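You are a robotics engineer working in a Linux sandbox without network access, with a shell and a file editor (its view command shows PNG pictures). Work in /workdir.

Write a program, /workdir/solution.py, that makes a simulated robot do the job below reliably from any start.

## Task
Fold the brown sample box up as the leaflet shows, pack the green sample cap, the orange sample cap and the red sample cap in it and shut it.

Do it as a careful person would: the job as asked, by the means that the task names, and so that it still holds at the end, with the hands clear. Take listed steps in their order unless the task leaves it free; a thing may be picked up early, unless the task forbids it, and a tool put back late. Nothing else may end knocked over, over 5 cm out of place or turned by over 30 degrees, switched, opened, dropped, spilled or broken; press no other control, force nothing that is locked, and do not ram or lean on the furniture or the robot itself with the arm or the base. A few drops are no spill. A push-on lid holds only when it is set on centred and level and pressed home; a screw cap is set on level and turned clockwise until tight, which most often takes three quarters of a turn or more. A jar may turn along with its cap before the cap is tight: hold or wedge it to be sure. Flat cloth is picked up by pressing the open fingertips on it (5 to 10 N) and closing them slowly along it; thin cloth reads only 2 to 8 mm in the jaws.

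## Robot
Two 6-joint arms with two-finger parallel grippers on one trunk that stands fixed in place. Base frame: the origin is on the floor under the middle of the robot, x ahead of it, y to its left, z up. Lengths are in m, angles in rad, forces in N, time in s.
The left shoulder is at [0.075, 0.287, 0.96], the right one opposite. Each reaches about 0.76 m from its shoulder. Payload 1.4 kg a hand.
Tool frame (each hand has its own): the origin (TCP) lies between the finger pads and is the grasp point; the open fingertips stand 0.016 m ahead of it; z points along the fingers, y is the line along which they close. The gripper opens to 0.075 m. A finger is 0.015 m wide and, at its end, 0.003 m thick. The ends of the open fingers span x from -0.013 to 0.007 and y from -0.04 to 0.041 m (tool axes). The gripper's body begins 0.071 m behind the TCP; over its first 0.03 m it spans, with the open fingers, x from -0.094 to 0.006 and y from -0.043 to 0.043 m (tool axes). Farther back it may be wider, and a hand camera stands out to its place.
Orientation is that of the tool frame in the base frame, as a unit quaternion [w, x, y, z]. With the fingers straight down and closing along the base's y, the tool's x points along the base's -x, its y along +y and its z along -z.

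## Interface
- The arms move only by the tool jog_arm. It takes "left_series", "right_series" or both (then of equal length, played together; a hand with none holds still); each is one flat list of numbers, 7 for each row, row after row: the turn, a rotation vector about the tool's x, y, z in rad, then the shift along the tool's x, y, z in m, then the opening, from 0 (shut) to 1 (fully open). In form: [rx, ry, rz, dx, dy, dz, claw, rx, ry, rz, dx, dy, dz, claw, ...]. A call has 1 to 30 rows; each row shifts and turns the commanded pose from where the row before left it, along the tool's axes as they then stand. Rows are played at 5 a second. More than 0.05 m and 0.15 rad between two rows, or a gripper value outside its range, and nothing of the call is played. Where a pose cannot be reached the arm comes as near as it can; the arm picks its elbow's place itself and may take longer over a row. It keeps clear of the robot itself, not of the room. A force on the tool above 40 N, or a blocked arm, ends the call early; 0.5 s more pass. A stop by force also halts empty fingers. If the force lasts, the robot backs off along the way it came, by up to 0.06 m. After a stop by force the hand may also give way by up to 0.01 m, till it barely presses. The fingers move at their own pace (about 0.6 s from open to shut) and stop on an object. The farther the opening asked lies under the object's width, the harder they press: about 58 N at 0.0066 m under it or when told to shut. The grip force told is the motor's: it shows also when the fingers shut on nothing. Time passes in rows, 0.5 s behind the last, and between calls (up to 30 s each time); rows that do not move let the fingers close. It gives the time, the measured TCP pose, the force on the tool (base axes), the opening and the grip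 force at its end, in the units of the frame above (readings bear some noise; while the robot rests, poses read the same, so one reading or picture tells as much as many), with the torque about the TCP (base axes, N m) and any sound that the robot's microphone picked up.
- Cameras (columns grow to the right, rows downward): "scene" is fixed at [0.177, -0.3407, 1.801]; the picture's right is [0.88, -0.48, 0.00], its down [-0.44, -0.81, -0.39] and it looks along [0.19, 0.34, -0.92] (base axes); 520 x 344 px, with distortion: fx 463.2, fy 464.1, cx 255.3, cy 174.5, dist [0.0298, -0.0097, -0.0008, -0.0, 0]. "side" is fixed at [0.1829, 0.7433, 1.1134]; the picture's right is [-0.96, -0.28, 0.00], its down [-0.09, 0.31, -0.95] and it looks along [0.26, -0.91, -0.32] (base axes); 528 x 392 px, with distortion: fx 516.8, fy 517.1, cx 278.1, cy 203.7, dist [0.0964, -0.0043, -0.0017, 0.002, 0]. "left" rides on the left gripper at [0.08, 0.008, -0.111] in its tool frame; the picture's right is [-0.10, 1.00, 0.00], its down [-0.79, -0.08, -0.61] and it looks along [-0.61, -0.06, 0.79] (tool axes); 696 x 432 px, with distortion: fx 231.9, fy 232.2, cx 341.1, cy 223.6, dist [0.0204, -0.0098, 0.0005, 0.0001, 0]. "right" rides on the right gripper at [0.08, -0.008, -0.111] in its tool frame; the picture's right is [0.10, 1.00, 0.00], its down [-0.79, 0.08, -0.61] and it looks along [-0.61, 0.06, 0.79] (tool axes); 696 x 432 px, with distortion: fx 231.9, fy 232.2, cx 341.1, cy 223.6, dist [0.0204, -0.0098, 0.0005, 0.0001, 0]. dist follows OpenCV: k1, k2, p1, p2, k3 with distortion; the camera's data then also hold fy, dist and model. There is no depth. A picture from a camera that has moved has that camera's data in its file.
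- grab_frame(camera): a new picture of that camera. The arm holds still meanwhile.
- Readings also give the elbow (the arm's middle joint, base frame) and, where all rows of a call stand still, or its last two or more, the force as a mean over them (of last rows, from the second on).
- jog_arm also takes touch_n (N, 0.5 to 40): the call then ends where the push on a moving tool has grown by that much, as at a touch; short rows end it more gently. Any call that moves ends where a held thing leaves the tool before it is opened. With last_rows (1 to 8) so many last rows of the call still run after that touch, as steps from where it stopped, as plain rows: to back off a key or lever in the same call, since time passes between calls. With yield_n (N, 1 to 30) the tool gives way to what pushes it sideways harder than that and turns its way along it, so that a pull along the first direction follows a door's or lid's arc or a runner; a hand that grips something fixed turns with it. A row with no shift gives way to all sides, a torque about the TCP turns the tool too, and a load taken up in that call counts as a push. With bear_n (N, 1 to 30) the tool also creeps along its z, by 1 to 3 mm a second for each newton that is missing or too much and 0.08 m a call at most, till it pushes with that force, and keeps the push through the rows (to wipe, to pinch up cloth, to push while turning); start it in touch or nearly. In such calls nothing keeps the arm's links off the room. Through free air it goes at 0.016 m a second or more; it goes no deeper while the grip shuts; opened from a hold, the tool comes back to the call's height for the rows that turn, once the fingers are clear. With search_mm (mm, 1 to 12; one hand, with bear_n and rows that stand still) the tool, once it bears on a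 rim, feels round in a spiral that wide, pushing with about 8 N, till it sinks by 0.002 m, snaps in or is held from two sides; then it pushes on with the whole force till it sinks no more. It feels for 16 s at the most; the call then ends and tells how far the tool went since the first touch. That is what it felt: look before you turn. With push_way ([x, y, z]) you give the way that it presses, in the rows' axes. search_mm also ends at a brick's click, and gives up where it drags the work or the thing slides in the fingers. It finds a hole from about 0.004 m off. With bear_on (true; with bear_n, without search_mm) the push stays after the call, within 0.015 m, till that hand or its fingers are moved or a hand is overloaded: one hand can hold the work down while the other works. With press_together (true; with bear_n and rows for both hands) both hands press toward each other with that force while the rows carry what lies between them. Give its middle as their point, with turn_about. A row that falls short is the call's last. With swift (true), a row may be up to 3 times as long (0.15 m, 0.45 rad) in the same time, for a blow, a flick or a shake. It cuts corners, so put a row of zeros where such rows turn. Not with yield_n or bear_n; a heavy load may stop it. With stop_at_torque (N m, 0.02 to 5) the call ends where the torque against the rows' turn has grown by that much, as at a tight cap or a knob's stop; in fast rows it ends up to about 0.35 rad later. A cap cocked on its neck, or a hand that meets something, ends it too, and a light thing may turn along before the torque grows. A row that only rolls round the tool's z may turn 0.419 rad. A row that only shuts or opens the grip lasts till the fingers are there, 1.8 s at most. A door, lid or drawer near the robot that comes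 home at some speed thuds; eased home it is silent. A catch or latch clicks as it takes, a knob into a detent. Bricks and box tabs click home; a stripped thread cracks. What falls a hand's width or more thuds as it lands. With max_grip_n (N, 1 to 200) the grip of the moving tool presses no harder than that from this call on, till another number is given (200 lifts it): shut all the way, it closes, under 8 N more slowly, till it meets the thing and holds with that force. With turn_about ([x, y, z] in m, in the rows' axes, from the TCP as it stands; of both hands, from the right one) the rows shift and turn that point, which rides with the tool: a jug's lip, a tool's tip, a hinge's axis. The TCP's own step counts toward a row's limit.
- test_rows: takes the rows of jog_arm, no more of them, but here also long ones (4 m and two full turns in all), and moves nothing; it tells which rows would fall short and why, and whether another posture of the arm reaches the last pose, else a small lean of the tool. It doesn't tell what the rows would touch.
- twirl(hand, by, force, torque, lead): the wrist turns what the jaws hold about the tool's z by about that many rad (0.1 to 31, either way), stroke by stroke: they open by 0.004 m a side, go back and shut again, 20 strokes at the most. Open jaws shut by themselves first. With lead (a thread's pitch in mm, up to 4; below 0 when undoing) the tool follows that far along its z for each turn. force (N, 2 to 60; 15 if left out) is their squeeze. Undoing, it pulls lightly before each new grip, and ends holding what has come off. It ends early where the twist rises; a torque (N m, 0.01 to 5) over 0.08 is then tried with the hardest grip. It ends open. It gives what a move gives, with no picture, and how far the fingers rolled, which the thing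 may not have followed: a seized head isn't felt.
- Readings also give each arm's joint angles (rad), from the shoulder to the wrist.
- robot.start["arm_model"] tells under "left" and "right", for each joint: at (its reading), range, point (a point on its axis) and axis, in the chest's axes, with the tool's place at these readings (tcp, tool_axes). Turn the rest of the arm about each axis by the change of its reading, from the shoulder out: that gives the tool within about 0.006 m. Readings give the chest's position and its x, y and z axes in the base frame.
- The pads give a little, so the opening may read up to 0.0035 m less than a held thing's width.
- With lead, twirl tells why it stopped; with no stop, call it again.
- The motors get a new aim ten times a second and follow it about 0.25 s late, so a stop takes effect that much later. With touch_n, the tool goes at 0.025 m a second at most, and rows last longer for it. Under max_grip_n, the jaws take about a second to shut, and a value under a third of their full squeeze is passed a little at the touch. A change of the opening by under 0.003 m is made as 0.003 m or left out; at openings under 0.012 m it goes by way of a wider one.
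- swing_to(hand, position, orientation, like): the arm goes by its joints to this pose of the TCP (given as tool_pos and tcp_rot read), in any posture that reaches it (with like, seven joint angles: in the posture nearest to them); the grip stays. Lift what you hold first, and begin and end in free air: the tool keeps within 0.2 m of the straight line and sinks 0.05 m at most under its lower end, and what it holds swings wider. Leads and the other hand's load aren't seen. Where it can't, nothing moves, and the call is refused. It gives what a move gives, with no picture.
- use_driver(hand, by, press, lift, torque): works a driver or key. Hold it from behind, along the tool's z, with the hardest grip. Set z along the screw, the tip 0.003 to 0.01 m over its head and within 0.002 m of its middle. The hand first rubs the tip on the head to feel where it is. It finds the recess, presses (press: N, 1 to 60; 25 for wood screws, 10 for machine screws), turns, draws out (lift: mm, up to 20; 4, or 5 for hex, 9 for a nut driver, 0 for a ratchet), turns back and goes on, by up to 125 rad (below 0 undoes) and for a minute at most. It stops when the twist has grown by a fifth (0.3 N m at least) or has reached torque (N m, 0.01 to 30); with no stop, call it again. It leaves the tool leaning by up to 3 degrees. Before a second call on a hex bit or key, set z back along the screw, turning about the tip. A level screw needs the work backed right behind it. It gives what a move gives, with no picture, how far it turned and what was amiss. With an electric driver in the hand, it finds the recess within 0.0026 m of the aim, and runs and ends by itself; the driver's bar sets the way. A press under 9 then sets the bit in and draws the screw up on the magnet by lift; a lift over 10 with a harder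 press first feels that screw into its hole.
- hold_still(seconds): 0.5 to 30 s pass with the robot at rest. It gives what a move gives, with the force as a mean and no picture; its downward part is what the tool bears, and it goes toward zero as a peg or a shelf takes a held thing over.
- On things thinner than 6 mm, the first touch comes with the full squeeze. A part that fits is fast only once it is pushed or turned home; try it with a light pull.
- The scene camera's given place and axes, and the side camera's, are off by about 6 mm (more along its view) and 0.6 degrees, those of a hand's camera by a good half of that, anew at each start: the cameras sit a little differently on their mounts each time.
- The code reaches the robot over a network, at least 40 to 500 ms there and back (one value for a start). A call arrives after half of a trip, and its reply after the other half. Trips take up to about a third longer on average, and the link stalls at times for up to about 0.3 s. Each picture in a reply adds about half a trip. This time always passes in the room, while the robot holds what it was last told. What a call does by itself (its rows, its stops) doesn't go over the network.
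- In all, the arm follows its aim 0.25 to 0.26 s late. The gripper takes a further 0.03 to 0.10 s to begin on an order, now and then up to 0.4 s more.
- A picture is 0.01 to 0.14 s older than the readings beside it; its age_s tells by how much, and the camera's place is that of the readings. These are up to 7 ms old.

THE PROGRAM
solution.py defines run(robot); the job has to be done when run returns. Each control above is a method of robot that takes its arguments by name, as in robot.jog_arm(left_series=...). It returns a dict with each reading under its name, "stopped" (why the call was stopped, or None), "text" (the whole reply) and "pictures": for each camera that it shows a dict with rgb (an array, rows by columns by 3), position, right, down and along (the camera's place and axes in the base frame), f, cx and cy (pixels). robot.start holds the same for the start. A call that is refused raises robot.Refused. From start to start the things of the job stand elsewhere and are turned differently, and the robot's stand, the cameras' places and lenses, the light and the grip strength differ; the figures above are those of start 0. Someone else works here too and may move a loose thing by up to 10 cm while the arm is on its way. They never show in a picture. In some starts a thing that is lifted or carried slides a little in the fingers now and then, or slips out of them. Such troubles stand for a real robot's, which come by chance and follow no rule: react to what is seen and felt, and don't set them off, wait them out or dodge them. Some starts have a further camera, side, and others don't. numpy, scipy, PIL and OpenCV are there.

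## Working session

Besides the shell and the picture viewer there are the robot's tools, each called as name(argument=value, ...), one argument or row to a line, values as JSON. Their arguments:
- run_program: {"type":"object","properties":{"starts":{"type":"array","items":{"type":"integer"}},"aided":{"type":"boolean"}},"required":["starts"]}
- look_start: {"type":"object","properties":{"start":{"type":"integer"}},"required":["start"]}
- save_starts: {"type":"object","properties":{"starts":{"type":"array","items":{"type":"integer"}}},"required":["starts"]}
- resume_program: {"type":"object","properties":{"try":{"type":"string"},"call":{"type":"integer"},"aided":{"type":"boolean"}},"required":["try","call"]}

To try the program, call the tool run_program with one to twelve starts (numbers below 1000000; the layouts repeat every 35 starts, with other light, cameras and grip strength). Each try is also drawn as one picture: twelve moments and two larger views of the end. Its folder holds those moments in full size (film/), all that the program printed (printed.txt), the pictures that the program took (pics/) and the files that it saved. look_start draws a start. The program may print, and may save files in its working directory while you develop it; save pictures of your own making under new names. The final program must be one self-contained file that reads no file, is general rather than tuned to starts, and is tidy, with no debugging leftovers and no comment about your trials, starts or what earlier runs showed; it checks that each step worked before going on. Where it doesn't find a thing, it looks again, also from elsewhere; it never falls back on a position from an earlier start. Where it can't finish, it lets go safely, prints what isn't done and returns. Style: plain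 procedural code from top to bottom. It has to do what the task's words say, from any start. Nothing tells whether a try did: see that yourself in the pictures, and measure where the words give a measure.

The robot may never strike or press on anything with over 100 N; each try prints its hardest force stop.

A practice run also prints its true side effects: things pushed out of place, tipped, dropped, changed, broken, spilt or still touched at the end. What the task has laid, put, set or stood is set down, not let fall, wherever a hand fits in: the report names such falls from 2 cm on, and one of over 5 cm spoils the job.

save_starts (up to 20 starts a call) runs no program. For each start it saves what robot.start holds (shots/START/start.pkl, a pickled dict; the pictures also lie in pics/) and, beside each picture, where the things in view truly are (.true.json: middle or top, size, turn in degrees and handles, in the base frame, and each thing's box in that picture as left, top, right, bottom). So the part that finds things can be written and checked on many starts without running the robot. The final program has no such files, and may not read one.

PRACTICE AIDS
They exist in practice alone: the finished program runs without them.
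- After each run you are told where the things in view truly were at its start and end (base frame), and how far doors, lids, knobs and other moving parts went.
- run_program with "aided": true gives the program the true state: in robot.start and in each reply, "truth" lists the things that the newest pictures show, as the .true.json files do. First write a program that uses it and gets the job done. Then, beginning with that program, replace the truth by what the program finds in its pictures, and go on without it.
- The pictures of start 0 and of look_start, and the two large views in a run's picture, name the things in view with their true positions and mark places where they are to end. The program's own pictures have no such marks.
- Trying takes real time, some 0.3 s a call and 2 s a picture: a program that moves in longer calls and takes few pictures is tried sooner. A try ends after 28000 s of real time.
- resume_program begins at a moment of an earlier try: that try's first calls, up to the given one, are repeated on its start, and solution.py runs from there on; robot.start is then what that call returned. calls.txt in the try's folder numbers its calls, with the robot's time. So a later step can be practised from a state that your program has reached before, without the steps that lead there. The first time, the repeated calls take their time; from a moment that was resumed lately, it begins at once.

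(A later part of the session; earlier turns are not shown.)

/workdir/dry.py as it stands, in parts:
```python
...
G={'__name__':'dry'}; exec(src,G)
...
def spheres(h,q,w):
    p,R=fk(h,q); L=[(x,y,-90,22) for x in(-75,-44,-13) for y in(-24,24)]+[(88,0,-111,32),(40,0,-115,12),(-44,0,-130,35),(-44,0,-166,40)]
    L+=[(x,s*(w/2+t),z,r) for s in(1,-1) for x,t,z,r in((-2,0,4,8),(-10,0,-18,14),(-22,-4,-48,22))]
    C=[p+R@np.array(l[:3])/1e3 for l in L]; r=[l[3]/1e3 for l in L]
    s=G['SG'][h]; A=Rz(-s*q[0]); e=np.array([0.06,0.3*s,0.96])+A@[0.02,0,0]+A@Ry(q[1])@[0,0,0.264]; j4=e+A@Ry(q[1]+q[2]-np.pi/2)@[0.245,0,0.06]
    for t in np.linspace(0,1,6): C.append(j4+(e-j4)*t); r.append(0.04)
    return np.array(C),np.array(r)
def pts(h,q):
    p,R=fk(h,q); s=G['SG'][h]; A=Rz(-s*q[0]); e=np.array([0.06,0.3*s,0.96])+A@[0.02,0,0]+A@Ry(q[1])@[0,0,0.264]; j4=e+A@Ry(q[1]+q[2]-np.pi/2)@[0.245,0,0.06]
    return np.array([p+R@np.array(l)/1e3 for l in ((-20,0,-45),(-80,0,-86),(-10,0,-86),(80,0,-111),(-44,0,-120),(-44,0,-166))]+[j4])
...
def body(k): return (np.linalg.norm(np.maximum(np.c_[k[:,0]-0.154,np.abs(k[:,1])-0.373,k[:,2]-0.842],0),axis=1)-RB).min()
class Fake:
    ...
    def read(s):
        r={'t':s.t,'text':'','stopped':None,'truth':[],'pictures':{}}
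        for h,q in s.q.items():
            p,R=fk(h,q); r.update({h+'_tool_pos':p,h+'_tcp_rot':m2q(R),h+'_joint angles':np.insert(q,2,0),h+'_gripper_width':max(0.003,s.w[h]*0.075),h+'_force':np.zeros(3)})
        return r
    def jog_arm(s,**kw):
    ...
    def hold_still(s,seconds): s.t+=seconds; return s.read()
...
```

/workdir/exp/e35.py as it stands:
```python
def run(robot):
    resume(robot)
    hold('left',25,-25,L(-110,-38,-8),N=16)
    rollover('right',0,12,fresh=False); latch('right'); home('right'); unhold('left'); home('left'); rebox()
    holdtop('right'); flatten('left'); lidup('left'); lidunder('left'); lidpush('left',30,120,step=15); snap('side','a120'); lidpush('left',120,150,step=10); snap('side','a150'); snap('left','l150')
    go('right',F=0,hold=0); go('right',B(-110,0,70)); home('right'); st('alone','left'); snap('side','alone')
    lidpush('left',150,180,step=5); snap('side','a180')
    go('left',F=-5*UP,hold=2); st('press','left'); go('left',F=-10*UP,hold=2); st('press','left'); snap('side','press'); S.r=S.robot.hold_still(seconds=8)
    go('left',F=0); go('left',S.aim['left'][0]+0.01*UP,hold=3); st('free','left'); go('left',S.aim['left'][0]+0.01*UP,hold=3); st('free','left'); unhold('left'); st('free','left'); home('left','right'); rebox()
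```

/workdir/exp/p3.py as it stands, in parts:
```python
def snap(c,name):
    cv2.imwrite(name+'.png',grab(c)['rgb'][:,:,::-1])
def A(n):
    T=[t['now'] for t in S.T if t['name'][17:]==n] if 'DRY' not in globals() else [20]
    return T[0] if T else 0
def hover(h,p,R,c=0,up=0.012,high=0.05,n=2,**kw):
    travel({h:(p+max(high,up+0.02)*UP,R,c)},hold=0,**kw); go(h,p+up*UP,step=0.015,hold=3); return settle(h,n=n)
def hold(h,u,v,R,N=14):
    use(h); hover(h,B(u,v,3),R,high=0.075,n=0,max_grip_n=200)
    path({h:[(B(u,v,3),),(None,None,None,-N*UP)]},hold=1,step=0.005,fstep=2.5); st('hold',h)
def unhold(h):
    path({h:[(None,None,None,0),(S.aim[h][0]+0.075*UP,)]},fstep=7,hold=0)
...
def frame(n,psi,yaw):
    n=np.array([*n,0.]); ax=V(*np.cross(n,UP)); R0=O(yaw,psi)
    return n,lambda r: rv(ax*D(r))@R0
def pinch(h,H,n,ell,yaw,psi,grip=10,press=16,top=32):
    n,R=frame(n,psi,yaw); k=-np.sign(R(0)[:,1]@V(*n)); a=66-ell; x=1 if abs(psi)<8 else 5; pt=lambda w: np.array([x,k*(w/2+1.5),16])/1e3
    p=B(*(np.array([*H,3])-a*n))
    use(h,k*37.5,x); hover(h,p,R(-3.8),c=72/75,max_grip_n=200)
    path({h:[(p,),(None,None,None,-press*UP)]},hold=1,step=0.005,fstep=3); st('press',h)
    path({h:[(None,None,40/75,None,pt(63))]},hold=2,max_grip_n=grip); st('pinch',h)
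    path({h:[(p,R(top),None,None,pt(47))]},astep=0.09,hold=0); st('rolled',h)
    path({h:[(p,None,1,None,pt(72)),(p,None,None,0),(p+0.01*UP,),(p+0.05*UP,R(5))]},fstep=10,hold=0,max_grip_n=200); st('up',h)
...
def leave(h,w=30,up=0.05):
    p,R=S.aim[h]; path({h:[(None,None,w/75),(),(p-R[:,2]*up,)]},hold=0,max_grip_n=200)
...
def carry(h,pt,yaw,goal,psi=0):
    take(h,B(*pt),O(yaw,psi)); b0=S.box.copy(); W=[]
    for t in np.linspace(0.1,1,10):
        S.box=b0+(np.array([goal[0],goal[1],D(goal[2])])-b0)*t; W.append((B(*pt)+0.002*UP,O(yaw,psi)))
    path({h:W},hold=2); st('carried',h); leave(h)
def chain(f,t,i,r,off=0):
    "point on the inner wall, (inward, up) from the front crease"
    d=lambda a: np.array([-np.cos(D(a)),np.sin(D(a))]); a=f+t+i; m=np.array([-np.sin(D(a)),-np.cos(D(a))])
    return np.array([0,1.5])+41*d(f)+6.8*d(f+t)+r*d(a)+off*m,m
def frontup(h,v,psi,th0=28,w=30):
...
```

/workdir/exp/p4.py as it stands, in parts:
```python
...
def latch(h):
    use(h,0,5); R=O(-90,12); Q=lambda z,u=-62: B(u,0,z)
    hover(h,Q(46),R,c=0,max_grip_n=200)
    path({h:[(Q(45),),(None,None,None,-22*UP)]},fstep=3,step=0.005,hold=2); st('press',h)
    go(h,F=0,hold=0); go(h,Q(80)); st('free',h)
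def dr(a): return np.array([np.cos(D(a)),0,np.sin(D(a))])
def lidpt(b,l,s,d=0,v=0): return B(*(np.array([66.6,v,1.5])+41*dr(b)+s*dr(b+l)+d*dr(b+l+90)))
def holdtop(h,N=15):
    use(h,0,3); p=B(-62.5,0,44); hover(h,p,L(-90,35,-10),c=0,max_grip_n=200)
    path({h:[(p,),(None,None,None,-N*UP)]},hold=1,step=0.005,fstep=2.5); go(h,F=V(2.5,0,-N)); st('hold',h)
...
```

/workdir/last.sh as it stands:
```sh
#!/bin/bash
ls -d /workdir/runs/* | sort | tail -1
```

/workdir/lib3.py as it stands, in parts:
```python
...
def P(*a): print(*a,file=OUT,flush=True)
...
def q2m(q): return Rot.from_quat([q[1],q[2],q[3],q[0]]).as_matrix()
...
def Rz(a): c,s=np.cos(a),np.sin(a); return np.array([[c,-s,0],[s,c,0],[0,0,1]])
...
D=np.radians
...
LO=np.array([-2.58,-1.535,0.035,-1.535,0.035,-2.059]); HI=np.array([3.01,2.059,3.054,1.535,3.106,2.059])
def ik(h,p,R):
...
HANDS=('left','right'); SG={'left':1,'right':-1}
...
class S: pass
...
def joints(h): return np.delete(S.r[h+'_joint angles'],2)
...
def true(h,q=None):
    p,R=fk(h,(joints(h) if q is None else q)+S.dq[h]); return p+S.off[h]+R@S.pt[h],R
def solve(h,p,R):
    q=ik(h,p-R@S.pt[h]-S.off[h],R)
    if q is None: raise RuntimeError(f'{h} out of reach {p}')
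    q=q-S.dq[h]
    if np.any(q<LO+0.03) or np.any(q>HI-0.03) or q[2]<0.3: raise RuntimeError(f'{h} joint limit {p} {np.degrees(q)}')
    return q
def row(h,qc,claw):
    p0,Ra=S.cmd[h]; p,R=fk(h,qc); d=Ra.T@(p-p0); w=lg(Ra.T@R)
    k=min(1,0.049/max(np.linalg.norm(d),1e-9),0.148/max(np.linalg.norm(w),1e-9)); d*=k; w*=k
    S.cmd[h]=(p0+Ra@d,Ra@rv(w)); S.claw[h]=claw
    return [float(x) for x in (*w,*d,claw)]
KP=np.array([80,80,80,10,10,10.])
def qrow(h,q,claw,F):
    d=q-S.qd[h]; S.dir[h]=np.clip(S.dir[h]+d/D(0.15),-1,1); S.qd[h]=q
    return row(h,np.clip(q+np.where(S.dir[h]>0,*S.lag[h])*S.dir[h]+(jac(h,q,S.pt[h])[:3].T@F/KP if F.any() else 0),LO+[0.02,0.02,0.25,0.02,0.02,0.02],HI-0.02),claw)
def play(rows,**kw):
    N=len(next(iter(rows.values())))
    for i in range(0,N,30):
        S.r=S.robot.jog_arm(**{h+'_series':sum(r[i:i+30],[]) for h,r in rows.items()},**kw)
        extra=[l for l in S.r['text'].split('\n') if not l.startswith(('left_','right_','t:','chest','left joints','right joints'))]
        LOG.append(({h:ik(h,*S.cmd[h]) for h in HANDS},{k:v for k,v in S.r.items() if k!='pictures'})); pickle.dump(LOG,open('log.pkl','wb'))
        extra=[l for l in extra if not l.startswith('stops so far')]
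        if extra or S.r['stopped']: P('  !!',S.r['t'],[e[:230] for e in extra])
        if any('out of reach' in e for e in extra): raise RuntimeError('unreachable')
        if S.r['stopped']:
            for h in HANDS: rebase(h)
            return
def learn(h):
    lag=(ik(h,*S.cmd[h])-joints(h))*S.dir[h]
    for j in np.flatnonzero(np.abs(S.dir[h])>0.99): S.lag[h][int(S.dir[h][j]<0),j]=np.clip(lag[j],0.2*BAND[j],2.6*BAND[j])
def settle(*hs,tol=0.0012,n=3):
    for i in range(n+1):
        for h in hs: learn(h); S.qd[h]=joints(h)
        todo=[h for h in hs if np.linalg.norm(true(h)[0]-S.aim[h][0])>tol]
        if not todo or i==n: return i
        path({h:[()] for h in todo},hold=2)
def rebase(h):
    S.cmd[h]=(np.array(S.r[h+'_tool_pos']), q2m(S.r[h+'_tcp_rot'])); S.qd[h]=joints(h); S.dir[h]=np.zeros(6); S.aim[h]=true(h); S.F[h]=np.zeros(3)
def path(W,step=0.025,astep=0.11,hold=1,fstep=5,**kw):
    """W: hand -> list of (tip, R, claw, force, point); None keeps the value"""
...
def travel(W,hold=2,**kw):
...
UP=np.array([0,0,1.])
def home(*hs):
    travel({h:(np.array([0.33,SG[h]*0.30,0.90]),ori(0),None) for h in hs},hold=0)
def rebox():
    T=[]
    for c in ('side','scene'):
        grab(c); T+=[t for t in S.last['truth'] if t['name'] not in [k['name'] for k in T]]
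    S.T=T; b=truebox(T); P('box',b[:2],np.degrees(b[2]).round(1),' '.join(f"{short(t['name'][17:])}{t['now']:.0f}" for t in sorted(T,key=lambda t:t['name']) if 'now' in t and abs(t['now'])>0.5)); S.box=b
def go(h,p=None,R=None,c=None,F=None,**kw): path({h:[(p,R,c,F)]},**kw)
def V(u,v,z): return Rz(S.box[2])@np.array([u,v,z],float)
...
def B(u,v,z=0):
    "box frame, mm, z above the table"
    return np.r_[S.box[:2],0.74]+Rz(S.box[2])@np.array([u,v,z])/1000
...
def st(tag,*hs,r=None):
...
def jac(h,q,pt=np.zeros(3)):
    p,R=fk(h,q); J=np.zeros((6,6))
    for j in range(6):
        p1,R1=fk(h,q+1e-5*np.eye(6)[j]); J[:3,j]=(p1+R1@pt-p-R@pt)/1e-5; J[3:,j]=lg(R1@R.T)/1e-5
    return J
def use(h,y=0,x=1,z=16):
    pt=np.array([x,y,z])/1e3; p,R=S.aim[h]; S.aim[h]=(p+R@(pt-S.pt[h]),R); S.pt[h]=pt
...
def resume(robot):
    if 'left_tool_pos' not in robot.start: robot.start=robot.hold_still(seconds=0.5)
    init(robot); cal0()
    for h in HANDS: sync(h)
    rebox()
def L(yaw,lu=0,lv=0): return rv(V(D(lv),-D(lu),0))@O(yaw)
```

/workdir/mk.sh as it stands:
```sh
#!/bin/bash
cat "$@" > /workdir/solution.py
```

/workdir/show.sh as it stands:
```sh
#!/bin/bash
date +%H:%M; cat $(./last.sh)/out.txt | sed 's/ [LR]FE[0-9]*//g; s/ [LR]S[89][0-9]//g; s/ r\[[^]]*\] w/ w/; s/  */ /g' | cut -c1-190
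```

```bash
cd /workdir && python3 - <<'EOF'
s=open('lib3.py').read()
a=s.index('def qrow'); b=s.index('def learn')
s=s[:a]+'''def qrow(h,q,claw,F):
    d=q-S.qd[h]; S.dir[h]=np.clip(S.dir[h]+d/D(0.15),-1,1); S.qd[h]=q
    return (np.clip(q+np.where(S.dir[h]>0,*S.lag[h])*S.dir[h]+(jac(h,q,S.pt[h])[:3].T@F/KP if F.any() else 0),LO+[0.02,0.02,0.25,0.02,0.02,0.02],HI-0.02),claw)
def play(plan,**kw):
    S.heard=''
    while len(next(iter(plan.values()))):
        idle={h:(ik(h,*S.cmd[h]),S.claw[h]) for h in HANDS if h not in plan}
        S.r=S.robot.jog_arm(**{h+'_series':sum([row(h,*e) for e in r[:30]],[]) for h,r in plan.items()},**kw); done=30
        extra=[l for l in S.r['text'].split('\\n') if not l.startswith(('left_','right_','t:','chest','left joints','right joints','stops so far'))]
        if extra or S.r['stopped']: P('  !!',S.r['t'],[e[:230] for e in extra])
        S.heard+=' '.join(e for e in extra if 'heard' in e)
        if any('out of reach' in e for e in extra): raise RuntimeError('unreachable')
        if S.r['stopped']:
            if 'left the tool' not in S.r['text']:
                for h in HANDS: rebase(h)
                return
            for h in HANDS: S.cmd[h]=(np.array(S.r[h+'_tool_pos']), q2m(S.r[h+'_tcp_rot']))
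            n=len(next(iter(plan.values()))); done=min(int(S.r['text'].split('stopped in row ')[1].split()[0]),n)-1
            plan={h:r[:done]+[r[done]]+r[done:] for h,r in {**plan,**{h:[e]*n for h,e in idle.items()}}.items()}
        plan={h:r[done:] for h,r in plan.items()}
def servo(h,W,gain=0.6,fmax=14,axes=np.eye(3),**kw):
    for w in W:
        path({h:[w]},**kw); J=jac(h,joints(h),S.pt[h])[:3]
        F=S.F[h]+gain*np.linalg.solve(J/KP@J.T,axes@(S.aim[h][0]-true(h)[0])); S.F[h]=F*min(1,fmax/np.linalg.norm(F)); st(f'sv{np.round(Rz(-S.box[2])@S.F[h],1)}',h)
'''+s[b:]
open('lib3.py','w').write(s)
EOF
cat >> exp/p5.py <<'EOF'
def rollover(h,v,psi,r=27,fresh=True):
    n,R=frame((-1,0),psi,-90); k=-np.sign(R(0)[:,1]@V(*n)); x=5; pt=lambda w: np.array([x,k*(w/2+1.5),16])/1e3
    def wp(f,t,i,lean,w,F,off=3):
        p,m=chain(f,t,i,r,off); return (B(-66.7+p[0],v,p[1]),R(-lean),w/75,-V(m[0],0,m[1])*F,pt(w))
    if fresh:
        a=wp(52,16,0,50,45,0,14); use(h,k*24,x); go(h,a[0]+V(-0.02,0,0.04),a[1],a[2],hold=0); go(h,a[0],hold=2); st('start',h)
        path({h:[wp(55,20,0,50,45,0),wp(72,22,0,48,45,1.5),wp(90,25,0,45,45,3),wp(90,42,0,42,45,4.5),wp(90,60,0,38,45,4.5),wp(90,75,0,30,42,5),wp(90,90,0,22,40,4)]},step=0.01,hold=0); st('level',h)
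    else:
        use(h,k*23,x); hover(h,B(-70,v,52),R(-35),c=43/75,up=0,max_grip_n=200); st('start',h)
        path({h:[(B(-50,v,54),R(-30),None,V(2,0,0)),(B(-31,v,48),R(-24),41/75,V(2,0,-1),pt(41))]},step=0.01,hold=1); st('level',h)
    lo=lambda z,w,lean: (B(-66.7+w,v,z),R(-lean),w/75,None,pt(w))
    servo(h,[lo(36,35,12),lo(28,33,4),lo(21,31,0),lo(16,29,0),lo(15,27,0)],step=0.008,hold=1,max_grip_n=60); st('down',h)
    path({h:[lo(14,w,0) for w in (23,19,15,10)]},step=0.008,hold=1); st('in',h)
    go(h,c=0,hold=3); st('squeezed',h)
    go(h,c=0,hold=3,max_grip_n=11); st('relaxed',h)
    for F in (12,20,26,32):
        go(h,F=-F*UP,fstep=3,hold=2); st('pull',h)
    go(h,F=0,hold=0); leave(h,w=35,up=0.06); st('free',h)
EOF
./mk.sh lib3.py exp/p3.py exp/p4.py exp/p5.py exp/e35.py; python3 dry.py 0.383 -0.003 98.6 | tail -n 3
```

```text
behind     t123 arms 319 plate 32 table 12 joint 24
under      t126 arms 268 plate 35 table 12 joint 20
dry ok 185
```

resume_program(
  try="041_start0",
  call=423,
  aided=true,
)

```text
start 0: the program ran to its end; ended at 1113 s after 98 calls; force stops 0; side effects: none; picture: runs/048_start0/film.png
truly, at the start (base frame, m): brown sample box middle [0.378, 0.014, 0.741], turned -88.0 degrees; sample cap middle [0.31, 0.229, 0.753], turned -104.0 degrees; brown sample box inside top [0.38, 0.014, 0.743], turned -88.0 degrees; sample cap middle [0.351, -0.22, 0.753], turned 77.0 degrees; sample cap middle [0.515, -0.219, 0.753], turned 14.0 degrees; brown sample box left front ear middle [0.285, 0.133, 0.741], turned to 0.0 degrees (shut 90.0, open 0.0); brown sample box wall top middle [0.267, 0.01, 0.741], turned to -0.0 degrees (shut 90.0, open 0.0); brown sample box inner wall middle [0.244, 0.009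, 0.741], turned to 0.0 degrees (shut 90.0, open 0.0); brown sample box front wall middle [0.291, 0.011, 0.741], turned to -0.0 degrees (shut 90.0, open 0.0); brown sample box left side middle [0.374, 0.136, 0.741], turned to 0.0 degrees (shut 90.0, open 0.0); brown sample box right front ear middle [0.294, -0.111, 0.741], turned to 0.0 degrees (shut 90.0, open 0.0); brown sample box left back ear middle [0.46, 0.139, 0.741], turned to 0.0 degrees (shut 90.0, open 0.0); brown sample box back wall middle [0.465, 0.017, 0.741], turned to -0.0 degrees (shut 90.0, open 0.0); brown sample box right side middle [0.383, -0.108, 0.741], turned to 0.0 degrees (shut 90.0, open 0.0); brown sample box right back ear middle [0.469, -0.104, 0.741], turned to 0.0 degrees (shut 90.0, open 0.0); brown sample box left lid wing middle [0.546, 0.133, 0.741], turned to 0.0 degrees (shut 90.0, open 0.0)
truly, at the end (base frame, m): brown sample box middle [0.404, -0.081, 0.741], turned 14.0 degrees; sample cap middle [0.248, 0.419, 0.753], turned -133.0 degrees; brown sample box inside top [0.403, -0.079, 0.743], turned 14.0 degrees; sample cap middle [0.226, -0.33, 0.753], turned 57.0 degrees; sample cap middle [0.308, -0.353, 0.753], turned 5.0 degrees; brown sample box wall top middle [0.419, -0.142, 0.783], turned to 89.2 degrees (shut 90.0, open 0.0); brown sample box front wall middle [0.42, -0.145, 0.762], turned to 89.3 degrees (shut 90.0, open 0.0); brown sample box left side middle [0.305, -0.105, 0.762], turned to 89.5 degrees (shut 90.0, open 0.0); brown sample box lid flap middle [0.395, -0.045, 0.882], turned to 101.5 degrees (shut 90.0, open 0.0); brown sample box left lid wing middle [0.296, -0.05, 0.83], turned to 89.8 degrees (shut 90.0, open 0.0); brown sample box lid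 middle [0.387, -0.012, 0.832], turned to 56.3 degrees (shut 90.0, open 0.0); brown sample box left back ear middle [0.312, -0.037, 0.762], turned to 86.4 degrees (shut 90.0, open 0.0); brown sample box right side middle [0.502, -0.056, 0.762], turned to 89.5 degrees (shut 90.0, open 0.0); brown sample box back wall middle [0.385, -0.004, 0.758], turned to 52.9 degrees (shut 90.0, open 0.0); brown sample box right lid wing middle [0.485, -0.003, 0.83], turned to 89.2 degrees (shut 90.0, open 0.0); brown sample box right back ear middle [0.464, 0.001, 0.762], turned to 86.4 degrees (shut 90.0, open 0.0)
truly, parts that move: brown sample box left front ear turns from 90 (shut) to 0 (open) degrees: 0 at the start, 0 to 90.7 on the way, 89.5 at the end; brown sample box wall top turns from 90 (shut) to 0 (open) degrees: -0 at the start, -0 to 89.4 on the way, 89.2 at the end; brown sample box inner wall turns from 90 (shut) to 0 (open) degrees: 0 at the start, 0 to 111.9 on the way, 89.8 at the end; brown sample box front wall turns from 90 (shut) to 0 (open) degrees: -0 at the start, -0 to 90.6 on the way, 89.3 at the end; brown sample box left side turns from 90 (shut) to 0 (open) degrees: 0 at the start, 0 to 89.5 on the way, 89.5 at the end; brown sample box right front ear turns from 90 (shut) to 0 (open) degrees: 0 at the start, 0 to 90.7 on the way, 89.5 at the end; brown sample box left back ear turns from 90 (shut) to 0 (open) degrees: 0 at the start, 0 to 90.1 on the way, 86.4 at the end; brown sample box back wall turns from 90 (shut) to 0 (open) degrees: -0 at the start, -0 to 90.7 on the way, 52.9 at the end
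```

```bash
cd /workdir && ./show.sh | sed 's/ LBE8[0-9]//; s/ RBE8[0-9]//; s/ [LR]LW\(89\|90\)//g'
```

```text
07:18
box [ 0.383 -0.003] 98.6 FW51 IW64 LF88 WT54
hold t930 l[ 27.7 -20.1 2.1] e[ 2.7 4.9 -0.9] w0 g45 F[-4. 2. 21.] FW51 IW64 WT54 box[-1. -0.] -0.4
start t937 r[-70.3 -1.5 52.6] e[-0.3 -1.5 0.6] w43 g0 F[-4. -0. 1.] FW51 IW64 WT54 box[-1. -0.] -0.4
level t939 r[-35.2 1.8 44.8] e[-4.2 1.8 -3.2] w40 g0 F[-4. -4. 2.] FW74 IW64 WT54 box[-1. -0.] -0.4
sv[ 2.2 -0.1 -1.2] t941 r[-33.1 1.7 35.9] e[-1.4 1.7 -0.1] w35 g1 F[-5. -4. 3.] FW84 IW64 WT56 box[-1. -0.] -0.4
sv[ 2.2 -0.3 -1.8] t942 r[-33.2 0.4 30. ] e[0.5 0.4 2. ] w32 g1 F[-4. -5. 2.] FW87 IW68 WT60 box[-1. -0.] -0.4
sv[ 2.3 -0.3 -2.3] t944 r[-34.8 -0.6 23.3] e[ 0.9 -0.6 2.3] w29 g2 F[-4. -6. 3.] FW89 IW74 WT65 box[-1. -0.] -0.4
sv[ 2.3 -0.3 -2.7] t946 r[-37.7 -1.8 17.6] e[-0. -1.8 1.6] w29 g1 F[ 0. -2. 3.] FW87 IW79 WT68 box[-1. -0.] -0.4
sv[ 2.3 -0.2 -3.2] t947 r[-38.6 -2. 17.3] e[ 1.1 -2. 2.3] w26 g1 F[ 0. -2. 5.] FW89 IW80 WT69 box[-1. -0.] -0.4
down t947 r[-38.6 -2. 17.3] e[ 1.1 -2. 2.3] w26 g1 F[ 0. -2. 5.] FW89 IW80 WT69 box[-1. -0.] -0.4
 !! 949.9 ['stopped in row 5 (right hand): the held thing left the tool; the commanded pose is now the measured one']
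in t951 r[-54.2 -2.1 15.9] e[ 2.5 -2.1 1.9] w12 g10 F[ 3. -0. 2.] FW90 IW105 WT69 box[-1. -0.] -0.4
squeezed t953 r[-55.5 -1.7 15.5] e[ 1.2 -1.7 1.5] w8 g44 F[3. 0. 3.] FW90 IW112 WT68 box[-1. -0.] -0.4
relaxed t955 r[-55.2 -2.2 15.5] e[ 1.5 -2.2 1.5] w9 g14 F[3. 0. 2.] FW90 IW112 WT68 box[-1. -0.] -0.4
pull t957 r[-57.9 -2.9 15.2] e[-1.2 -2.9 1.2] w9 g14 F[ 3. 2. 10.] FW90 IW111 WT69 box[-1. -0.] -0.4
 !! 959.3 ['heard: click, click']
pull t959 r[-57.3 -2.6 13.5] e[-0.6 -2.6 -0.5] w9 g12 F[ 1. 1. 17.] FW90 IW100 WT80 box[-1. -0.] -0.4
pull t961 r[-59. -2.1 5.6] e[-2.3 -2.1 -8.4] w10 g12 F[-1. -1. 19.] FW90 IW99 WT82 box[-1. -0.] -0.4
pull t963 r[-59.8 0.7 0.3] e[ -3.1 0.7 -13.7] w9 g11 F[ 1. 1. 21.] FW90 IW98 WT82 box[-1. -0.] -0.4
free t967 r[-57.6 9.2 71.7] e[-0.9 -3.3 -1. ] w35 g0 F[-1. -1. -2.] FW89 IW97 WT82 box[-2. -0.] -0.4
press t976 r[-61.6 4.9 41.6] e[ 0.4 4.9 -3.4] w0 g43 F[-1. -0. 24.] FW91 IW90 WT89 box[-2. -1.] -0.4
free t979 r[-60.2 -1.5 81.1] e[ 1.8 -1.5 1.1] w0 g42 F[-0. -1. -2.] FW89 IW90 WT89 box[-2. -1.] -0.3
box [ 0.384 -0.0043] 98.7 FW89 IW90 LF88 WT89
hold t1000 r[-63.4 0.9 42.2] e[-0.9 0.9 -1.8] w0 g42 F[-1. -3. 17.] FW90 IW90 LF88 WT89 box[-0. -0.] -0.4
flat t1008 l[207.2 0.9 5.6] e[ 0. 0.9 -2.7] w0 g44 F[-3. 2. 9.] FW91 IW90 LF172 WT89 box[ 0. -0.] -0.3
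free t1021 l[249.7 -5.1 73.6] e[-0.3 -5.1 3.6] w0 g44 F[-0. -1. -2.] FW91 IW90 LF103 WT89 box[ 0. -0.] -0.2
take t1031 l[228.9 -8.1 19.3] e[ 1.8 1.9 -1.9] w2 g35 F[-1. -1. 3.] FW91 IW90 LF100 WT89 box[ 0. -0.] -0.5
lifted t1035 l[155. -10. 143.4] e[ 5.1 -0. 3.3] w2 g36 F[-2. 6. 0.] FW91 IW90 lid13 LF90 WT89 box[ 1. -1.] -0.7 z2 tilt1
back t1041 l[222.8 -3.7 59.9] e[ 6.9 6.3 -3.7] w2 g36 F[ 0. -2. -1.] FW89 IW90 LF99 WT89 box[4. 1.] 0.6
free t1045 l[262. -3.4 125.7] e[ 2. -3.4 5.7] w40 g0 F[ 2. -1. 1.] FW90 IW90 LF100 WT89 box[4. 1.] 0.6
behind t1052 l[254.7 2.7 13.3] e[-0.3 2.7 0.3] w0 g42 F[-0. 1. 2.] FW90 IW90 LF100 WT89 box[5. 1.] 0.6
under t1055 l[178.8 2.7 69.7] e[-2.8 2.7 5.3] w0 g43 F[ 1. 2. -4.] BW30 FW91 IW90 lid5 LF100 WT89 box[4. 1.] 0.4 z1 tilt1
A45 t1057 l[159.7 2.2 97. ] e[-1.7 2.2 5. ] w0 g42 F[ 0. 2. -4.] BW39 FW91 IW90 lid8 LF100 WT89 box[5. 1.] 0.5 z3 tilt2
A60 t1058 l[130.7 3.1 116.6] e[-4. 3.1 3.2] w0 g42 F[ 0. 3. -4.] BW52 FW91 IW90 lid9 LF100 WT89 box[5. 0.] 0.7 z5 tilt4
A75 t1060 l[ 99.6 4.6 129.7] e[-3.8 4.6 2.5] w0 g42 F[-1. 2. -4.] BW66 FW91 IW90 lid9 LF100 WT89 box[5. 0.] 0.8 z6 tilt5
A90 t1062 l[ 68.3 7. 125.3] e[-1.3 7. -7.2] w0 g43 F[-4. 2. 1.] BW82 FW91 IW90 lid8 LF100 WT89 box[5. 0.] 0.9 z6 tilt5
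A105 t1064 l[ 47.1 7.1 120.8] e[ 0.9 7.1 -9.4] w0 g42 F[-4. 4. 1.] BW91 FW91 IW90 LBE90 lid12 LF100 WT89 box[5. 0.] 0.9 z6 tilt5
A120 t1066 l[ 26.8 5.9 111.1] e[ 2.6 5.9 -10.9] w0 g42 F[-4. 5. 1.] BW91 FW90 IW90 LBE90 lid30 LF100 WT89 box[5. 0.] 0.9 z6 tilt5
A130 t1068 l[ 16.3 5.9 101.1] e[ 5.3 5.9 -12.3] w0 g43 F[-4. 5. 1.] BW91 FW90 IW90 LBE90 lid43 LF100 WT89 box[5. 0.] 0.9 z5 tilt4
A140 t1070 l[ 8.3 6.3 87.9] e[ 8.7 6.3 -14.7] w0 g42 F[-2. 6. 2.] BW91 FW89 IW90 LBE90 lid55 LF100 WT89 box[5. 0.] 0.9 z4 tilt3
A150 t1071 l[-0.1 7.1 74.6] e[ 9.7 7.1 -15.5] w0 g42 F[-3. 6. 2.] BW91 FW89 IW90 LBE90 lid67 LF100 WT89 box[5. 0.] 0.9 z2 tilt2
alone t1078 l[-4. 8.1 76.7] e[ 5.8 8.1 -13.4] w0 g43 F[-2. 4. 2.] BW91 FW89 IW90 LBE90 lid66 LF100 WT89 box[1. 1.] 0.7
A155 t1080 l[-12.2 6.3 72.5] e[ 1.5 6.3 -10.8] w0 g43 F[-4. 4. 1.] BW91 FW89 IW90 LBE90 lid68 LF99 WT89 box[-7. -1.] 1.0
A160 t1082 l[-15. 6.2 64.7] e[ 2. 6.2 -11.4] w0 g43 F[-3. 5. 3.] BW91 FW89 IW90 LBE90 lid75 LF99 WT89 box[-7. -1.] 1.0
A165 t1084 l[-16.9 5.7 57.8] e[ 2.7 5.7 -10.9] w0 g43 F[-3. 4. 2.] BW91 FW89 IW90 LBE90 lid80 LF99 WT89 box[-7. -1.] 1.0
A170 t1085 l[-17.2 6.9 48.4] e[ 4.3 6.9 -12.7] w0 g42 F[-3. 4. 2.] BW91 FW89 IW90 LBE90 lid87 LF99 WT89 box[-7. -1.] 1.0
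A175 t1087 l[-17.6 6.5 42.4] e[ 5.2 6.5 -10.9] w0 g42 F[-4. 5. 3.] BW91 FW89 IW90 LBE90 lid92 LF99 WT89 box[-7. -1.] 1.0
A180 t1089 l[-19.1 6. 40.9] e[ 4.3 6. -4.6] w0 g42 F[-4. 5. 6.] BW91 FW89 IW90 LBE90 lid93 LF100 WT89 box[-8. -2.] 1.1
press t1091 l[-18.7 6. 40.4] e[ 4.7 6. -5.1] w0 g43 F[-3. 4. 9.] BW91 FW89 IW90 LBE90 lid93 LF100 WT89 box[-8. -2.] 0.9
press t1092 l[-18.3 7.3 39.5] e[ 5.1 7.3 -6. ] w0 g42 F[-2. 4. 13.] BW91 FW89 IW90 LBE90 lid93 LF100 WT89 box[-8. -2.] 0.9
free t1105 l[-20.5 4.6 50.1] e[ 2.9 4.6 -5.4] w0 g42 F[-0. 1. -1.] BW90 FW89 IW90 LBE90 lid88 LF102 WT89 box[-9. -2.] 1.0
free t1107 l[-21.4 4. 60.4] e[ 2. 4. -5.1] w0 g42 F[-0. 1. -2.] BW86 FW89 IW90 lid84 LF102 WT89 box[-15. -3.] 1.3
free t1108 l[-29.8 1.2 138.4] e[-6.4 1.2 -2.1] w0 g42 F[ 1. 0. -1.] BW55 FW89 IW90 lid58 LF102 WT89 box[-78. -8.] 5.2
box [ 0.4038 -0.0806] 104.0 BW53 FW89 IW90 lid56 LF102 WT89
```

```bash
cd /workdir
cat > exp/p6.py <<'EOF'
def flaplid(h,psi=20,v=-10,th0=28,w=30,rg=19,top=85):
    n,R=frame((1,0),psi,-90); k=np.sign(R(0)[:,1]@V(*n)); x=5; pt=lambda w: np.array([x,k*w/2,16])/1e3
    Q=lambda s,z: B(230.5+s,v,z)
    use(h,k*w/2,x)
    travel({h:(Q(40,60),R(th0-90),w/75)},hold=0,max_grip_n=200); go(h,Q(40,7),step=0.015,hold=3); settle(h,n=2); st('before',h)
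    path({h:[(Q(34,4.5),),(Q(rg+2,4.5),)]},step=0.006,hold=2); st('fork',h)
    path({h:[(None,None,None,None,pt(w-14)),(None,None,0,None,pt(-8))]},hold=2,max_grip_n=50); st('grip',h); use(h,0,x)
    def arc(a,f,F=0): return (lidpt(0.82*a,0.18*a,123+rg*np.cos(D(f)),rg*np.sin(D(f)),v)+0.0015*UP,frame((1,0),psi+a/5,-90)[1](a+f-90),None,V(*dr(a+90))*F)
    path({h:[arc(0,f) for f in np.linspace(th0+10,90,5)]},hold=1); st('flap',h)
    path({h:[arc(0,60)]+[arc(a,42,1) for a in np.linspace(10,top,8)]},hold=2); st('lid',h); snap('side','lid')
    S.r=S.robot.hold_still(seconds=4)
    path({h:[arc(a,45) for a in np.linspace(top,0.5*top,4)]},hold=1); st('back',h); leave(h,w=40,up=0.05); st('free',h)
def vwp(a,s,w,lean,F=1.3,d=-1.5,Fu=0,psi=25):
    n,R=frame((1,0),psi,-90); b=min(a,90); k=-np.sign(R(0)[:,1]@V(*n))
    return (lidpt(b,a-b,s,d),R(-lean),w/75,V(*dr(a+90))*F+V(Fu,0,0),np.array([4,k*(w/2+1.5),16])/1e3)
def tuckwp(a,phi,Fu=0,r=24,lean=15,off=4.5,Fz=0):
    H=np.array([66.6,0,42.5])+123*dr(a); d=dr(270-phi)
    return (B(*(H+r*d+off*dr(180-phi))),L(-90,0,0)@np.eye(3) if 0 else frame((-1,0),10,-90)[1](lean),0,V(Fu,0,Fz))
def shut(hl='left',hr='right'):
    use(hl,0,4); p,Ra=vwp(35,90,0,62,d=-15)[:2]; far=p-Ra[:,2]*0.06
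    travel({hl:(far+0.10*UP,Ra,0)},hold=0,max_grip_n=200); path({hl:[(far,),(p,)]},hold=1); st('behind',hl)
    path({hl:[vwp(a,90,0,np.interp(a,[30,90],[62,52]),F=1) for a in (45,60,75,90,105)]},hold=1,step=0.015); st('A105',hl)
    servo(hl,[vwp(a,s,w,l)[:3]+(None,)+vwp(a,s,w,l)[4:] for a,s,w,l in ((120,80,20,42),(135,70,45,38),(145,62,66,36),(152,58,68,35))],step=0.012,hold=1)
    go(hr,F=0,hold=0); go(hr,B(-115,0,75),hold=0); use(hr,0,3); w=tuckwp(160,85,off=14); go(hr,B(-115,0,110),w[1],hold=0)
    servo(hl,[vwp(a,55,68,35)[:3]+(None,)+vwp(a,55,68,35)[4:] for a in (158,160)],step=0.012,hold=1)
    go(hr,w[0],hold=3); settle(hr,n=1); st('ready',hl,hr); snap('side','ready'); snap(hr,'readyr'); F0=S.F[hl].copy()
    for a,phi,Fu in ((160,60,0.5),(161,45,1.5),(162,30,2.5),(163,15,3.5),(163,5,4.5),(166,5,4.5),(169,5,4.5)):
        w=vwp(a,55,68,35); path({hl:[w[:3]+(F0-V(Fu*0.8,0,0),w[4])],hr:[tuckwp(a,phi,Fu)]},step=0.008,hold=2); st(f'{a}/{phi}',hl,hr)
        if phi==5: snap('side',f'tuck{a}')
    w=vwp(174,55,68,35); path({hl:[w[:3]+(F0-3*UP,w[4])],hr:[(B(-75,0,55),None,None,0)]},step=0.008,hold=2); st('in',hl,hr)
    go(hr,B(-110,0,110),hold=0); home(hr)
    w=vwp(180,55,68,35); path({hl:[w[:3]+(-10*UP,w[4])]},step=0.008,hold=2,fstep=2.5); st('down',hl); snap('side','down'); S.r=S.robot.hold_still(seconds=8)
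    go(hl,F=0); go(hl,S.aim[hl][0]+V(0.004,0,0.01),hold=3); st('free',hl); go(hl,S.aim[hl][0]+V(0.02,0,0.07),hold=3); st('free',hl); home(hl); rebox(); S.r=S.robot.hold_still(seconds=20); rebox()
EOF
cat > exp/e36.py <<'EOF'
def run(robot):
    resume(robot)
    carry('right',(0,-102,22),0,(0.38,-0.01,99),psi=12); home('right'); rebox()
    if 'DRY' in globals(): S.box=np.array([0.38,-0.01,D(97)])
    for i in range(6):
        pinch('right',(-111,10),(-1,0),43.5,-90,3); home('right'); rebox()
        if A('wall top')+A('inner wall')>=17: break
    hold('left',25,-25,L(-110,-38,-8),N=16)
    frontup('right',12,18); rollover('right',0,12); latch('right'); home('right'); unhold('left'); home('left'); rebox()
    for i in range(5):
        pinch('left',(230.5,0),(1,0),32,-90,0); home('left'); rebox()
        if A('lid flap')>=19: break
    holdtop('right'); flaplid('left'); shut()
EOF
./mk.sh lib3.py exp/p3.py exp/p4.py exp/p5.py exp/p6.py exp/e36.py; python3 dry.py 0.383 -0.003 0 -v | tail -n 42
```

```text
relaxed    t96 arms 85 plate 89 table 8 joint 55  <<<
pull       t99 arms 83 plate 89 table 8 joint 55  <<<
pull       t101 arms 81 plate 89 table 8 joint 55  <<<
pull       t103 arms 80 plate 87 table 8 joint 56  <<<
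pull       t105 arms 81 plate 80 table 8 joint 56  <<<
free       t110 arms 81 plate 80 table 8 joint 44  <<<
press      t118 arms 82 plate 89 table 8 joint 38  <<<
free       t122 arms 82 plate 89 table 8 joint 41  <<<
press      t137 arms 145 plate 83 table 8 joint 22  <<<
pinch      t139 arms 430 plate 84 table 55 joint 58
rolled     t141 arms 312 plate 87 table 33 joint 37
up         t144 arms 311 plate 102 table 40 joint 26
hold       t156 arms 368 plate 105 table 58 joint 24
before     t162 arms 340 plate 54 table 21 joint 24
fork       t165 arms 321 plate 55 table 18 joint 25
grip       t167 arms 324 plate 56 table 2 joint 25  <<<
flap       t171 arms 263 plate 57 table 18 joint 31
lid        t177 arms 63 plate 59 table 58 joint 7
back       t184 arms 54 plate 105 table 58 joint 1  <<<
free       t186 arms 252 plate 105 table 58 joint 47
behind     t192 arms 271 plate 21 table 58 joint 19
A105       t196 arms 135 plate 50 table 58 joint 20
sv[-0.4 -0.  -0.1] t198 arms 114 plate 84 table 58 joint 36
sv[-0.2 -0.  -0.1] t200 arms 105 plate 74 table 58 joint 40
sv[-0.1 -0.  -0. ] t202 arms 100 plate 68 table 58 joint 39
sv[-0.2 -0.1 -0.1] t203 arms 104 plate 67 table 58 joint 40
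sv[-0.1 -0.  -0.1] t212 arms 87 plate 67 table 58 joint 27
sv[-0.1 -0.  -0. ] t213 arms 107 plate 67 table 70 joint 40
ready      t215 arms 66 plate 67 table 70 joint 24
160/60     t218 arms 52 plate 67 table 70 joint 27
161/45     t220 arms 42 plate 67 table 69 joint 31
162/30     t221 arms 30 plate 68 table 69 joint 33
163/15     t223 arms 17 plate 69 table 69 joint 34
163/5      t225 arms 8 plate 70 table 71 joint 33  <<<
166/5      t227 arms 2 plate 72 table 70 joint 36  <<<
169/5      t229 arms 1 plate 72 table 67 joint 37  <<<
in         t231 arms 13 plate 66 table 53 joint 33
down       t237 arms 68 plate 46 table 31 joint 22
free       t249 arms 314 plate 51 table 31 joint 39
free       t251 arms 304 plate 67 table 84 joint 38
end        t274 arms 333 plate 97 table 133 joint 24
dry ok 274
```

```bash
cd /workdir && cat > t.py <<'EOF'
import sys
sys.argv=['dry.py','0.383','-0.003','97']
src=open('dry.py').read().split("try: G['run']")[0]; exec(src)
globals().update({k:v for k,v in G.items() if k not in('st',)}); S=G['S']; G['init'](F); S.dq={h:np.zeros(6) for h in HANDS}
def q(h,w,pt=None):
    S.pt[h]=w[4] if len(w)>4 else np.array([3,0,16])/1e3; return solve(h,w[0],w[1])
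for ll in (35,42):
 for pl in (25,35,45):
  for pr in (10,0,-10):
   for lr in (15,8):
    try:
        ql=q('left',vwp(168,55,70,ll,psi=pl)); w=tuckwp(168,5); qr=q('right',(w[0],frame((-1,0),pr,-90)[1](lr)))
    except RuntimeError as e: print(ll,pl,pr,lr,e); continue
    (A,a),(Bb,b)=spheres('left',ql,70),spheres('right',qr,0); K=[pts('left',ql),pts('right',qr)]
    print(ll,pl,pr,lr,round((np.linalg.norm(A[:,None]-Bb,axis=2)-a[:,None]-b).min()*1e3),round((np.linalg.norm(K[0][:,None]-K[1],axis=2)-RA[:,None]-RA).min()*1e3),'plate',round(body(K[0])*1e3),'joint',[round(np.degrees(min((x-LO).min(),(HI-x).min()))) for x in (ql,qr)])
EOF
python3 t.py
```

```text
35 25 10 15 30 37 plate 68 joint [38, 36]
35 25 10 8 44 59 plate 68 joint [38, 42]
35 25 0 15 33 45 plate 68 joint [38, 21]
35 25 0 8 46 65 plate 68 joint [38, 27]
35 25 -10 15 39 57 plate 68 joint [38, 3]
35 25 -10 8 50 75 plate 68 joint [38, 11]
35 35 10 15 31 43 plate 57 joint [31, 36]
35 35 10 8 44 64 plate 57 joint [31, 42]
35 35 0 15 36 55 plate 57 joint [31, 21]
35 35 0 8 49 74 plate 57 joint [31, 27]
35 35 -10 15 44 70 plate 57 joint [31, 3]
35 35 -10 8 55 87 plate 57 joint [31, 11]
35 45 10 15 34 52 plate 51 joint [26, 36]
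35 45 10 8 46 71 plate 51 joint [26, 42]
35 45 0 15 41 67 plate 51 joint [26, 21]
35 45 0 8 53 84 plate 51 joint [26, 27]
35 45 -10 15 49 84 plate 51 joint [26, 3]
35 45 -10 8 59 94 plate 51 joint [26, 11]
42 25 10 15 38 54 plate 68 joint [35, 36]
42 25 10 8 52 75 plate 68 joint [35, 42]
42 25 0 15 40 60 plate 68 joint [35, 21]
42 25 0 8 53 81 plate 68 joint [35, 27]
42 25 -10 15 46 71 plate 68 joint [35, 3]
42 25 -10 8 57 89 plate 68 joint [35, 11]
42 35 10 15 39 58 plate 57 joint [28, 36]
42 35 10 8 52 79 plate 57 joint [28, 42]
42 35 0 15 44 69 plate 57 joint [28, 21]
42 35 0 8 56 88 plate 57 joint [28, 27]
42 35 -10 15 49 83 plate 57 joint [28, 3]
42 35 -10 8 59 95 plate 57 joint [28, 11]
42 45 10 15 41 66 plate 51 joint [24, 36]
42 45 10 8 54 85 plate 51 joint [24, 42]
42 45 0 15 47 80 plate 51 joint [24, 21]
42 45 0 8 58 94 plate 51 joint [24, 27]
42 45 -10 15 53 91 plate 51 joint [24, 3]
42 45 -10 8 60 98 plate 51 joint [24, 11]
```

```bash
cd /workdir && sed -i 's/Fu=0,psi=25):/Fu=0,psi=33):/; s/frame((-1,0),10,-90)\[1\](lean)/frame((-1,0),4,-90)[1](lean)/; s/lean=15,off/lean=13,off/; s/,68,35)/,70,40)/g; s/(135,70,45,38),(145,62,66,36)/(135,70,45,41),(145,62,66,40)/; s/rg=19,top=85/rg=19,top=78/; s/psi+a\/5/psi+min(a,50)\/3/' exp/p6.py && ./mk.sh lib3.py exp/p3.py exp/p4.py exp/p5.py exp/p6.py exp/e36.py; python3 dry.py 0.383 -0.003 0 -v | tail -n 27
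```

```text
grip       t167 arms 324 plate 56 table 2 joint 25  <<<
flap       t171 arms 263 plate 57 table 18 joint 31
lid        t177 arms 98 plate 57 table 58 joint 20
back       t184 arms 90 plate 87 table 58 joint 16
free       t186 arms 260 plate 87 table 58 joint 39
behind     t192 arms 270 plate 3 table 55 joint 8  <<<
A105       t196 arms 135 plate 41 table 58 joint 13
sv[-0.4 -0.  -0.1] t198 arms 114 plate 69 table 58 joint 30
sv[-0.2 -0.  -0.1] t200 arms 105 plate 60 table 58 joint 32
sv[-0.1 -0.  -0. ] t202 arms 101 plate 58 table 58 joint 31
sv[-0. -0. -0.] t203 arms 104 plate 58 table 56 joint 30
sv[-0.  0.  0.] t212 arms 87 plate 58 table 50 joint 19
sv[-0.4 -0.2 -0.3] t213 arms 122 plate 58 table 48 joint 31
ready      t215 arms 83 plate 58 table 48 joint 17
160/60     t218 arms 66 plate 58 table 48 joint 21
161/45     t220 arms 56 plate 59 table 48 joint 24
162/30     t221 arms 43 plate 60 table 48 joint 26
163/15     t223 arms 30 plate 62 table 49 joint 27
163/5      t225 arms 20 plate 62 table 51 joint 26
166/5      t227 arms 17 plate 62 table 49 joint 29
169/5      t229 arms 17 plate 62 table 47 joint 30
in         t231 arms 29 plate 55 table 31 joint 25
down       t237 arms 86 plate 31 table 6 joint 19  <<<
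free       t249 arms 316 plate 39 table 7 joint 31  <<<
free       t251 arms 305 plate 57 table 63 joint 29
end        t274 arms 330 plate 79 table 109 joint 24
dry ok 274
```

```bash
cd /workdir && sed -i 's/p,Ra=vwp(35,90,0,62,d=-15)\[:2\]; far=p-Ra\[:,2\]\*0.06/p,Ra=vwp(35,90,0,62,d=-15,psi=20)[:2]; far=p-Ra[:,2]*0.06/; s/\[62,52\]),F=1)/[62,52]),F=1,psi=a\/5+12)/' exp/p6.py && ./mk.sh lib3.py exp/p3.py exp/p4.py exp/p5.py exp/p6.py exp/e36.py; python3 dry.py 0.383 -0.003 0 -v | tail -n 23 | head -3
```

```text
free       t186 arms 260 plate 87 table 58 joint 39
behind     t192 arms 271 plate 33 table 58 joint 26
A105       t196 arms 135 plate 56 table 58 joint 23
```

resume_program(
  try="040_start0",
  call=306,
  aided=true,
)

```text
start 0: the program ran to its end; ended at 1087 s after 202 calls; force stops 1, the hardest at 40 N; side effects: none; picture: runs/049_start0/film.png
truly, at the start (base frame, m): brown sample box middle [0.378, 0.014, 0.741], turned -88.0 degrees; sample cap middle [0.31, 0.229, 0.753], turned -104.0 degrees; brown sample box inside top [0.38, 0.014, 0.743], turned -88.0 degrees; sample cap middle [0.351, -0.22, 0.753], turned 77.0 degrees; sample cap middle [0.515, -0.219, 0.753], turned 14.0 degrees; brown sample box left front ear middle [0.285, 0.133, 0.741], turned to 0.0 degrees (shut 90.0, open 0.0); brown sample box wall top middle [0.267, 0.01, 0.741], turned to -0.0 degrees (shut 90.0, open 0.0); brown sample box inner wall middle [0.244, 0.009, 0.741], turned to 0.0 degrees (shut 90.0, open 0.0); brown sample box front wall middle [0.291, 0.011, 0.741], turned to -0.0 degrees (shut 90.0, open 0.0); brown sample box left side middle [0.374, 0.136, 0.741], turned to 0.0 degrees (shut 90.0, open 0.0); brown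 sample box right front ear middle [0.294, -0.111, 0.741], turned to 0.0 degrees (shut 90.0, open 0.0); brown sample box left back ear middle [0.46, 0.139, 0.741], turned to 0.0 degrees (shut 90.0, open 0.0); brown sample box back wall middle [0.465, 0.017, 0.741], turned to -0.0 degrees (shut 90.0, open 0.0); brown sample box right side middle [0.383, -0.108, 0.741], turned to 0.0 degrees (shut 90.0, open 0.0); brown sample box right back ear middle [0.469, -0.104, 0.741], turned to 0.0 degrees (shut 90.0, open 0.0); brown sample box left lid wing middle [0.546, 0.133, 0.741], turned to 0.0 degrees (shut 90.0, open 0.0)
truly, at the end (base frame, m): brown sample box middle [0.39, -0.081, 0.741], turned 3.0 degrees; sample cap middle [0.248, 0.419, 0.753], turned -133.0 degrees; brown sample box inside top [0.39, -0.079, 0.743], turned 3.0 degrees; sample cap middle [0.226, -0.33, 0.753], turned 57.0 degrees; sample cap middle [0.308, -0.353, 0.753], turned 5.0 degrees; brown sample box wall top middle [0.395, -0.173, 0.776], turned to 53.7 degrees (shut 90.0, open 0.0); brown sample box inner wall middle [0.394, -0.153, 0.785], turned to 61.2 degrees (shut 90.0, open 0.0); brown sample box left front ear middle [0.313, -0.147, 0.766], turned to 94.8 degrees (shut 90.0, open 0.0); brown sample box front wall middle [0.395, -0.161, 0.757], turned to 49.9 degrees (shut 90.0, open 0.0); brown sample box left side middle [0.285, -0.087, 0.762], turned to 79.4 degrees (shut 90.0, open 0.0); brown sample box lid flap middle [0.384, 0.026, 0.883], turned to 45.3 degrees (shut 90.0, open 0.0); brown sample box left back ear middle [0.304, -0.026, 0.766], turned to 97.7 degrees (shut 90.0, open 0.0); brown sample box right side middle [0.495, -0.075, 0.762], turned to 79.5 degrees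 (shut 90.0, open 0.0); brown sample box lid middle [0.383, 0.031, 0.809], turned to 76.3 degrees (shut 90.0, open 0.0); brown sample box left lid wing middle [0.288, 0.011, 0.813], turned to 90.5 degrees (shut 90.0, open 0.0); leaflet middle [0.534, 0.602, 0.873], turned -82.0 degrees
truly, parts that move: brown sample box left front ear turns from 90 (shut) to 0 (open) degrees: 0 at the start, 0 to 120.1 on the way, 94.8 at the end; brown sample box wall top turns from 90 (shut) to 0 (open) degrees: -0 at the start, -0 to 98.6 on the way, 53.7 at the end; brown sample box inner wall turns from 90 (shut) to 0 (open) degrees: 0 at the start, -1.9 to 109.8 on the way, 61.2 at the end; brown sample box front wall turns from 90 (shut) to 0 (open) degrees: -0 at the start, -0.1 to 90.6 on the way, 49.9 at the end; brown sample box left side turns from 90 (shut) to 0 (open) degrees: 0 at the start, 0 to 91.3 on the way, 79.4 at the end; brown sample box right front ear turns from 90 (shut) to 0 (open) degrees: 0 at the start, 0 to 92.9 on the way, 92.9 at the end; brown sample box left back ear turns from 90 (shut) to 0 (open) degrees: 0 at the start, 0 to 167.5 on the way, 97.7 at the end; brown sample box back wall turns from 90 (shut) to 0 (open) degrees: -0 at the start, -0.1 to 21.6 on the way, 9 at the end
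solution.py:97: RuntimeWarning: divide by zero encountered in scalar divide
  F=S.F[h]+gain*np.linalg.solve(J/KP@J.T,axes@(S.aim[h][0]-true(h)[0])); S.F[h]=F*min(1,fmax/np.linalg.norm(F)); st(f'sv{np.round(Rz(-S.box[2])@S.F[h],1)}',h)
```

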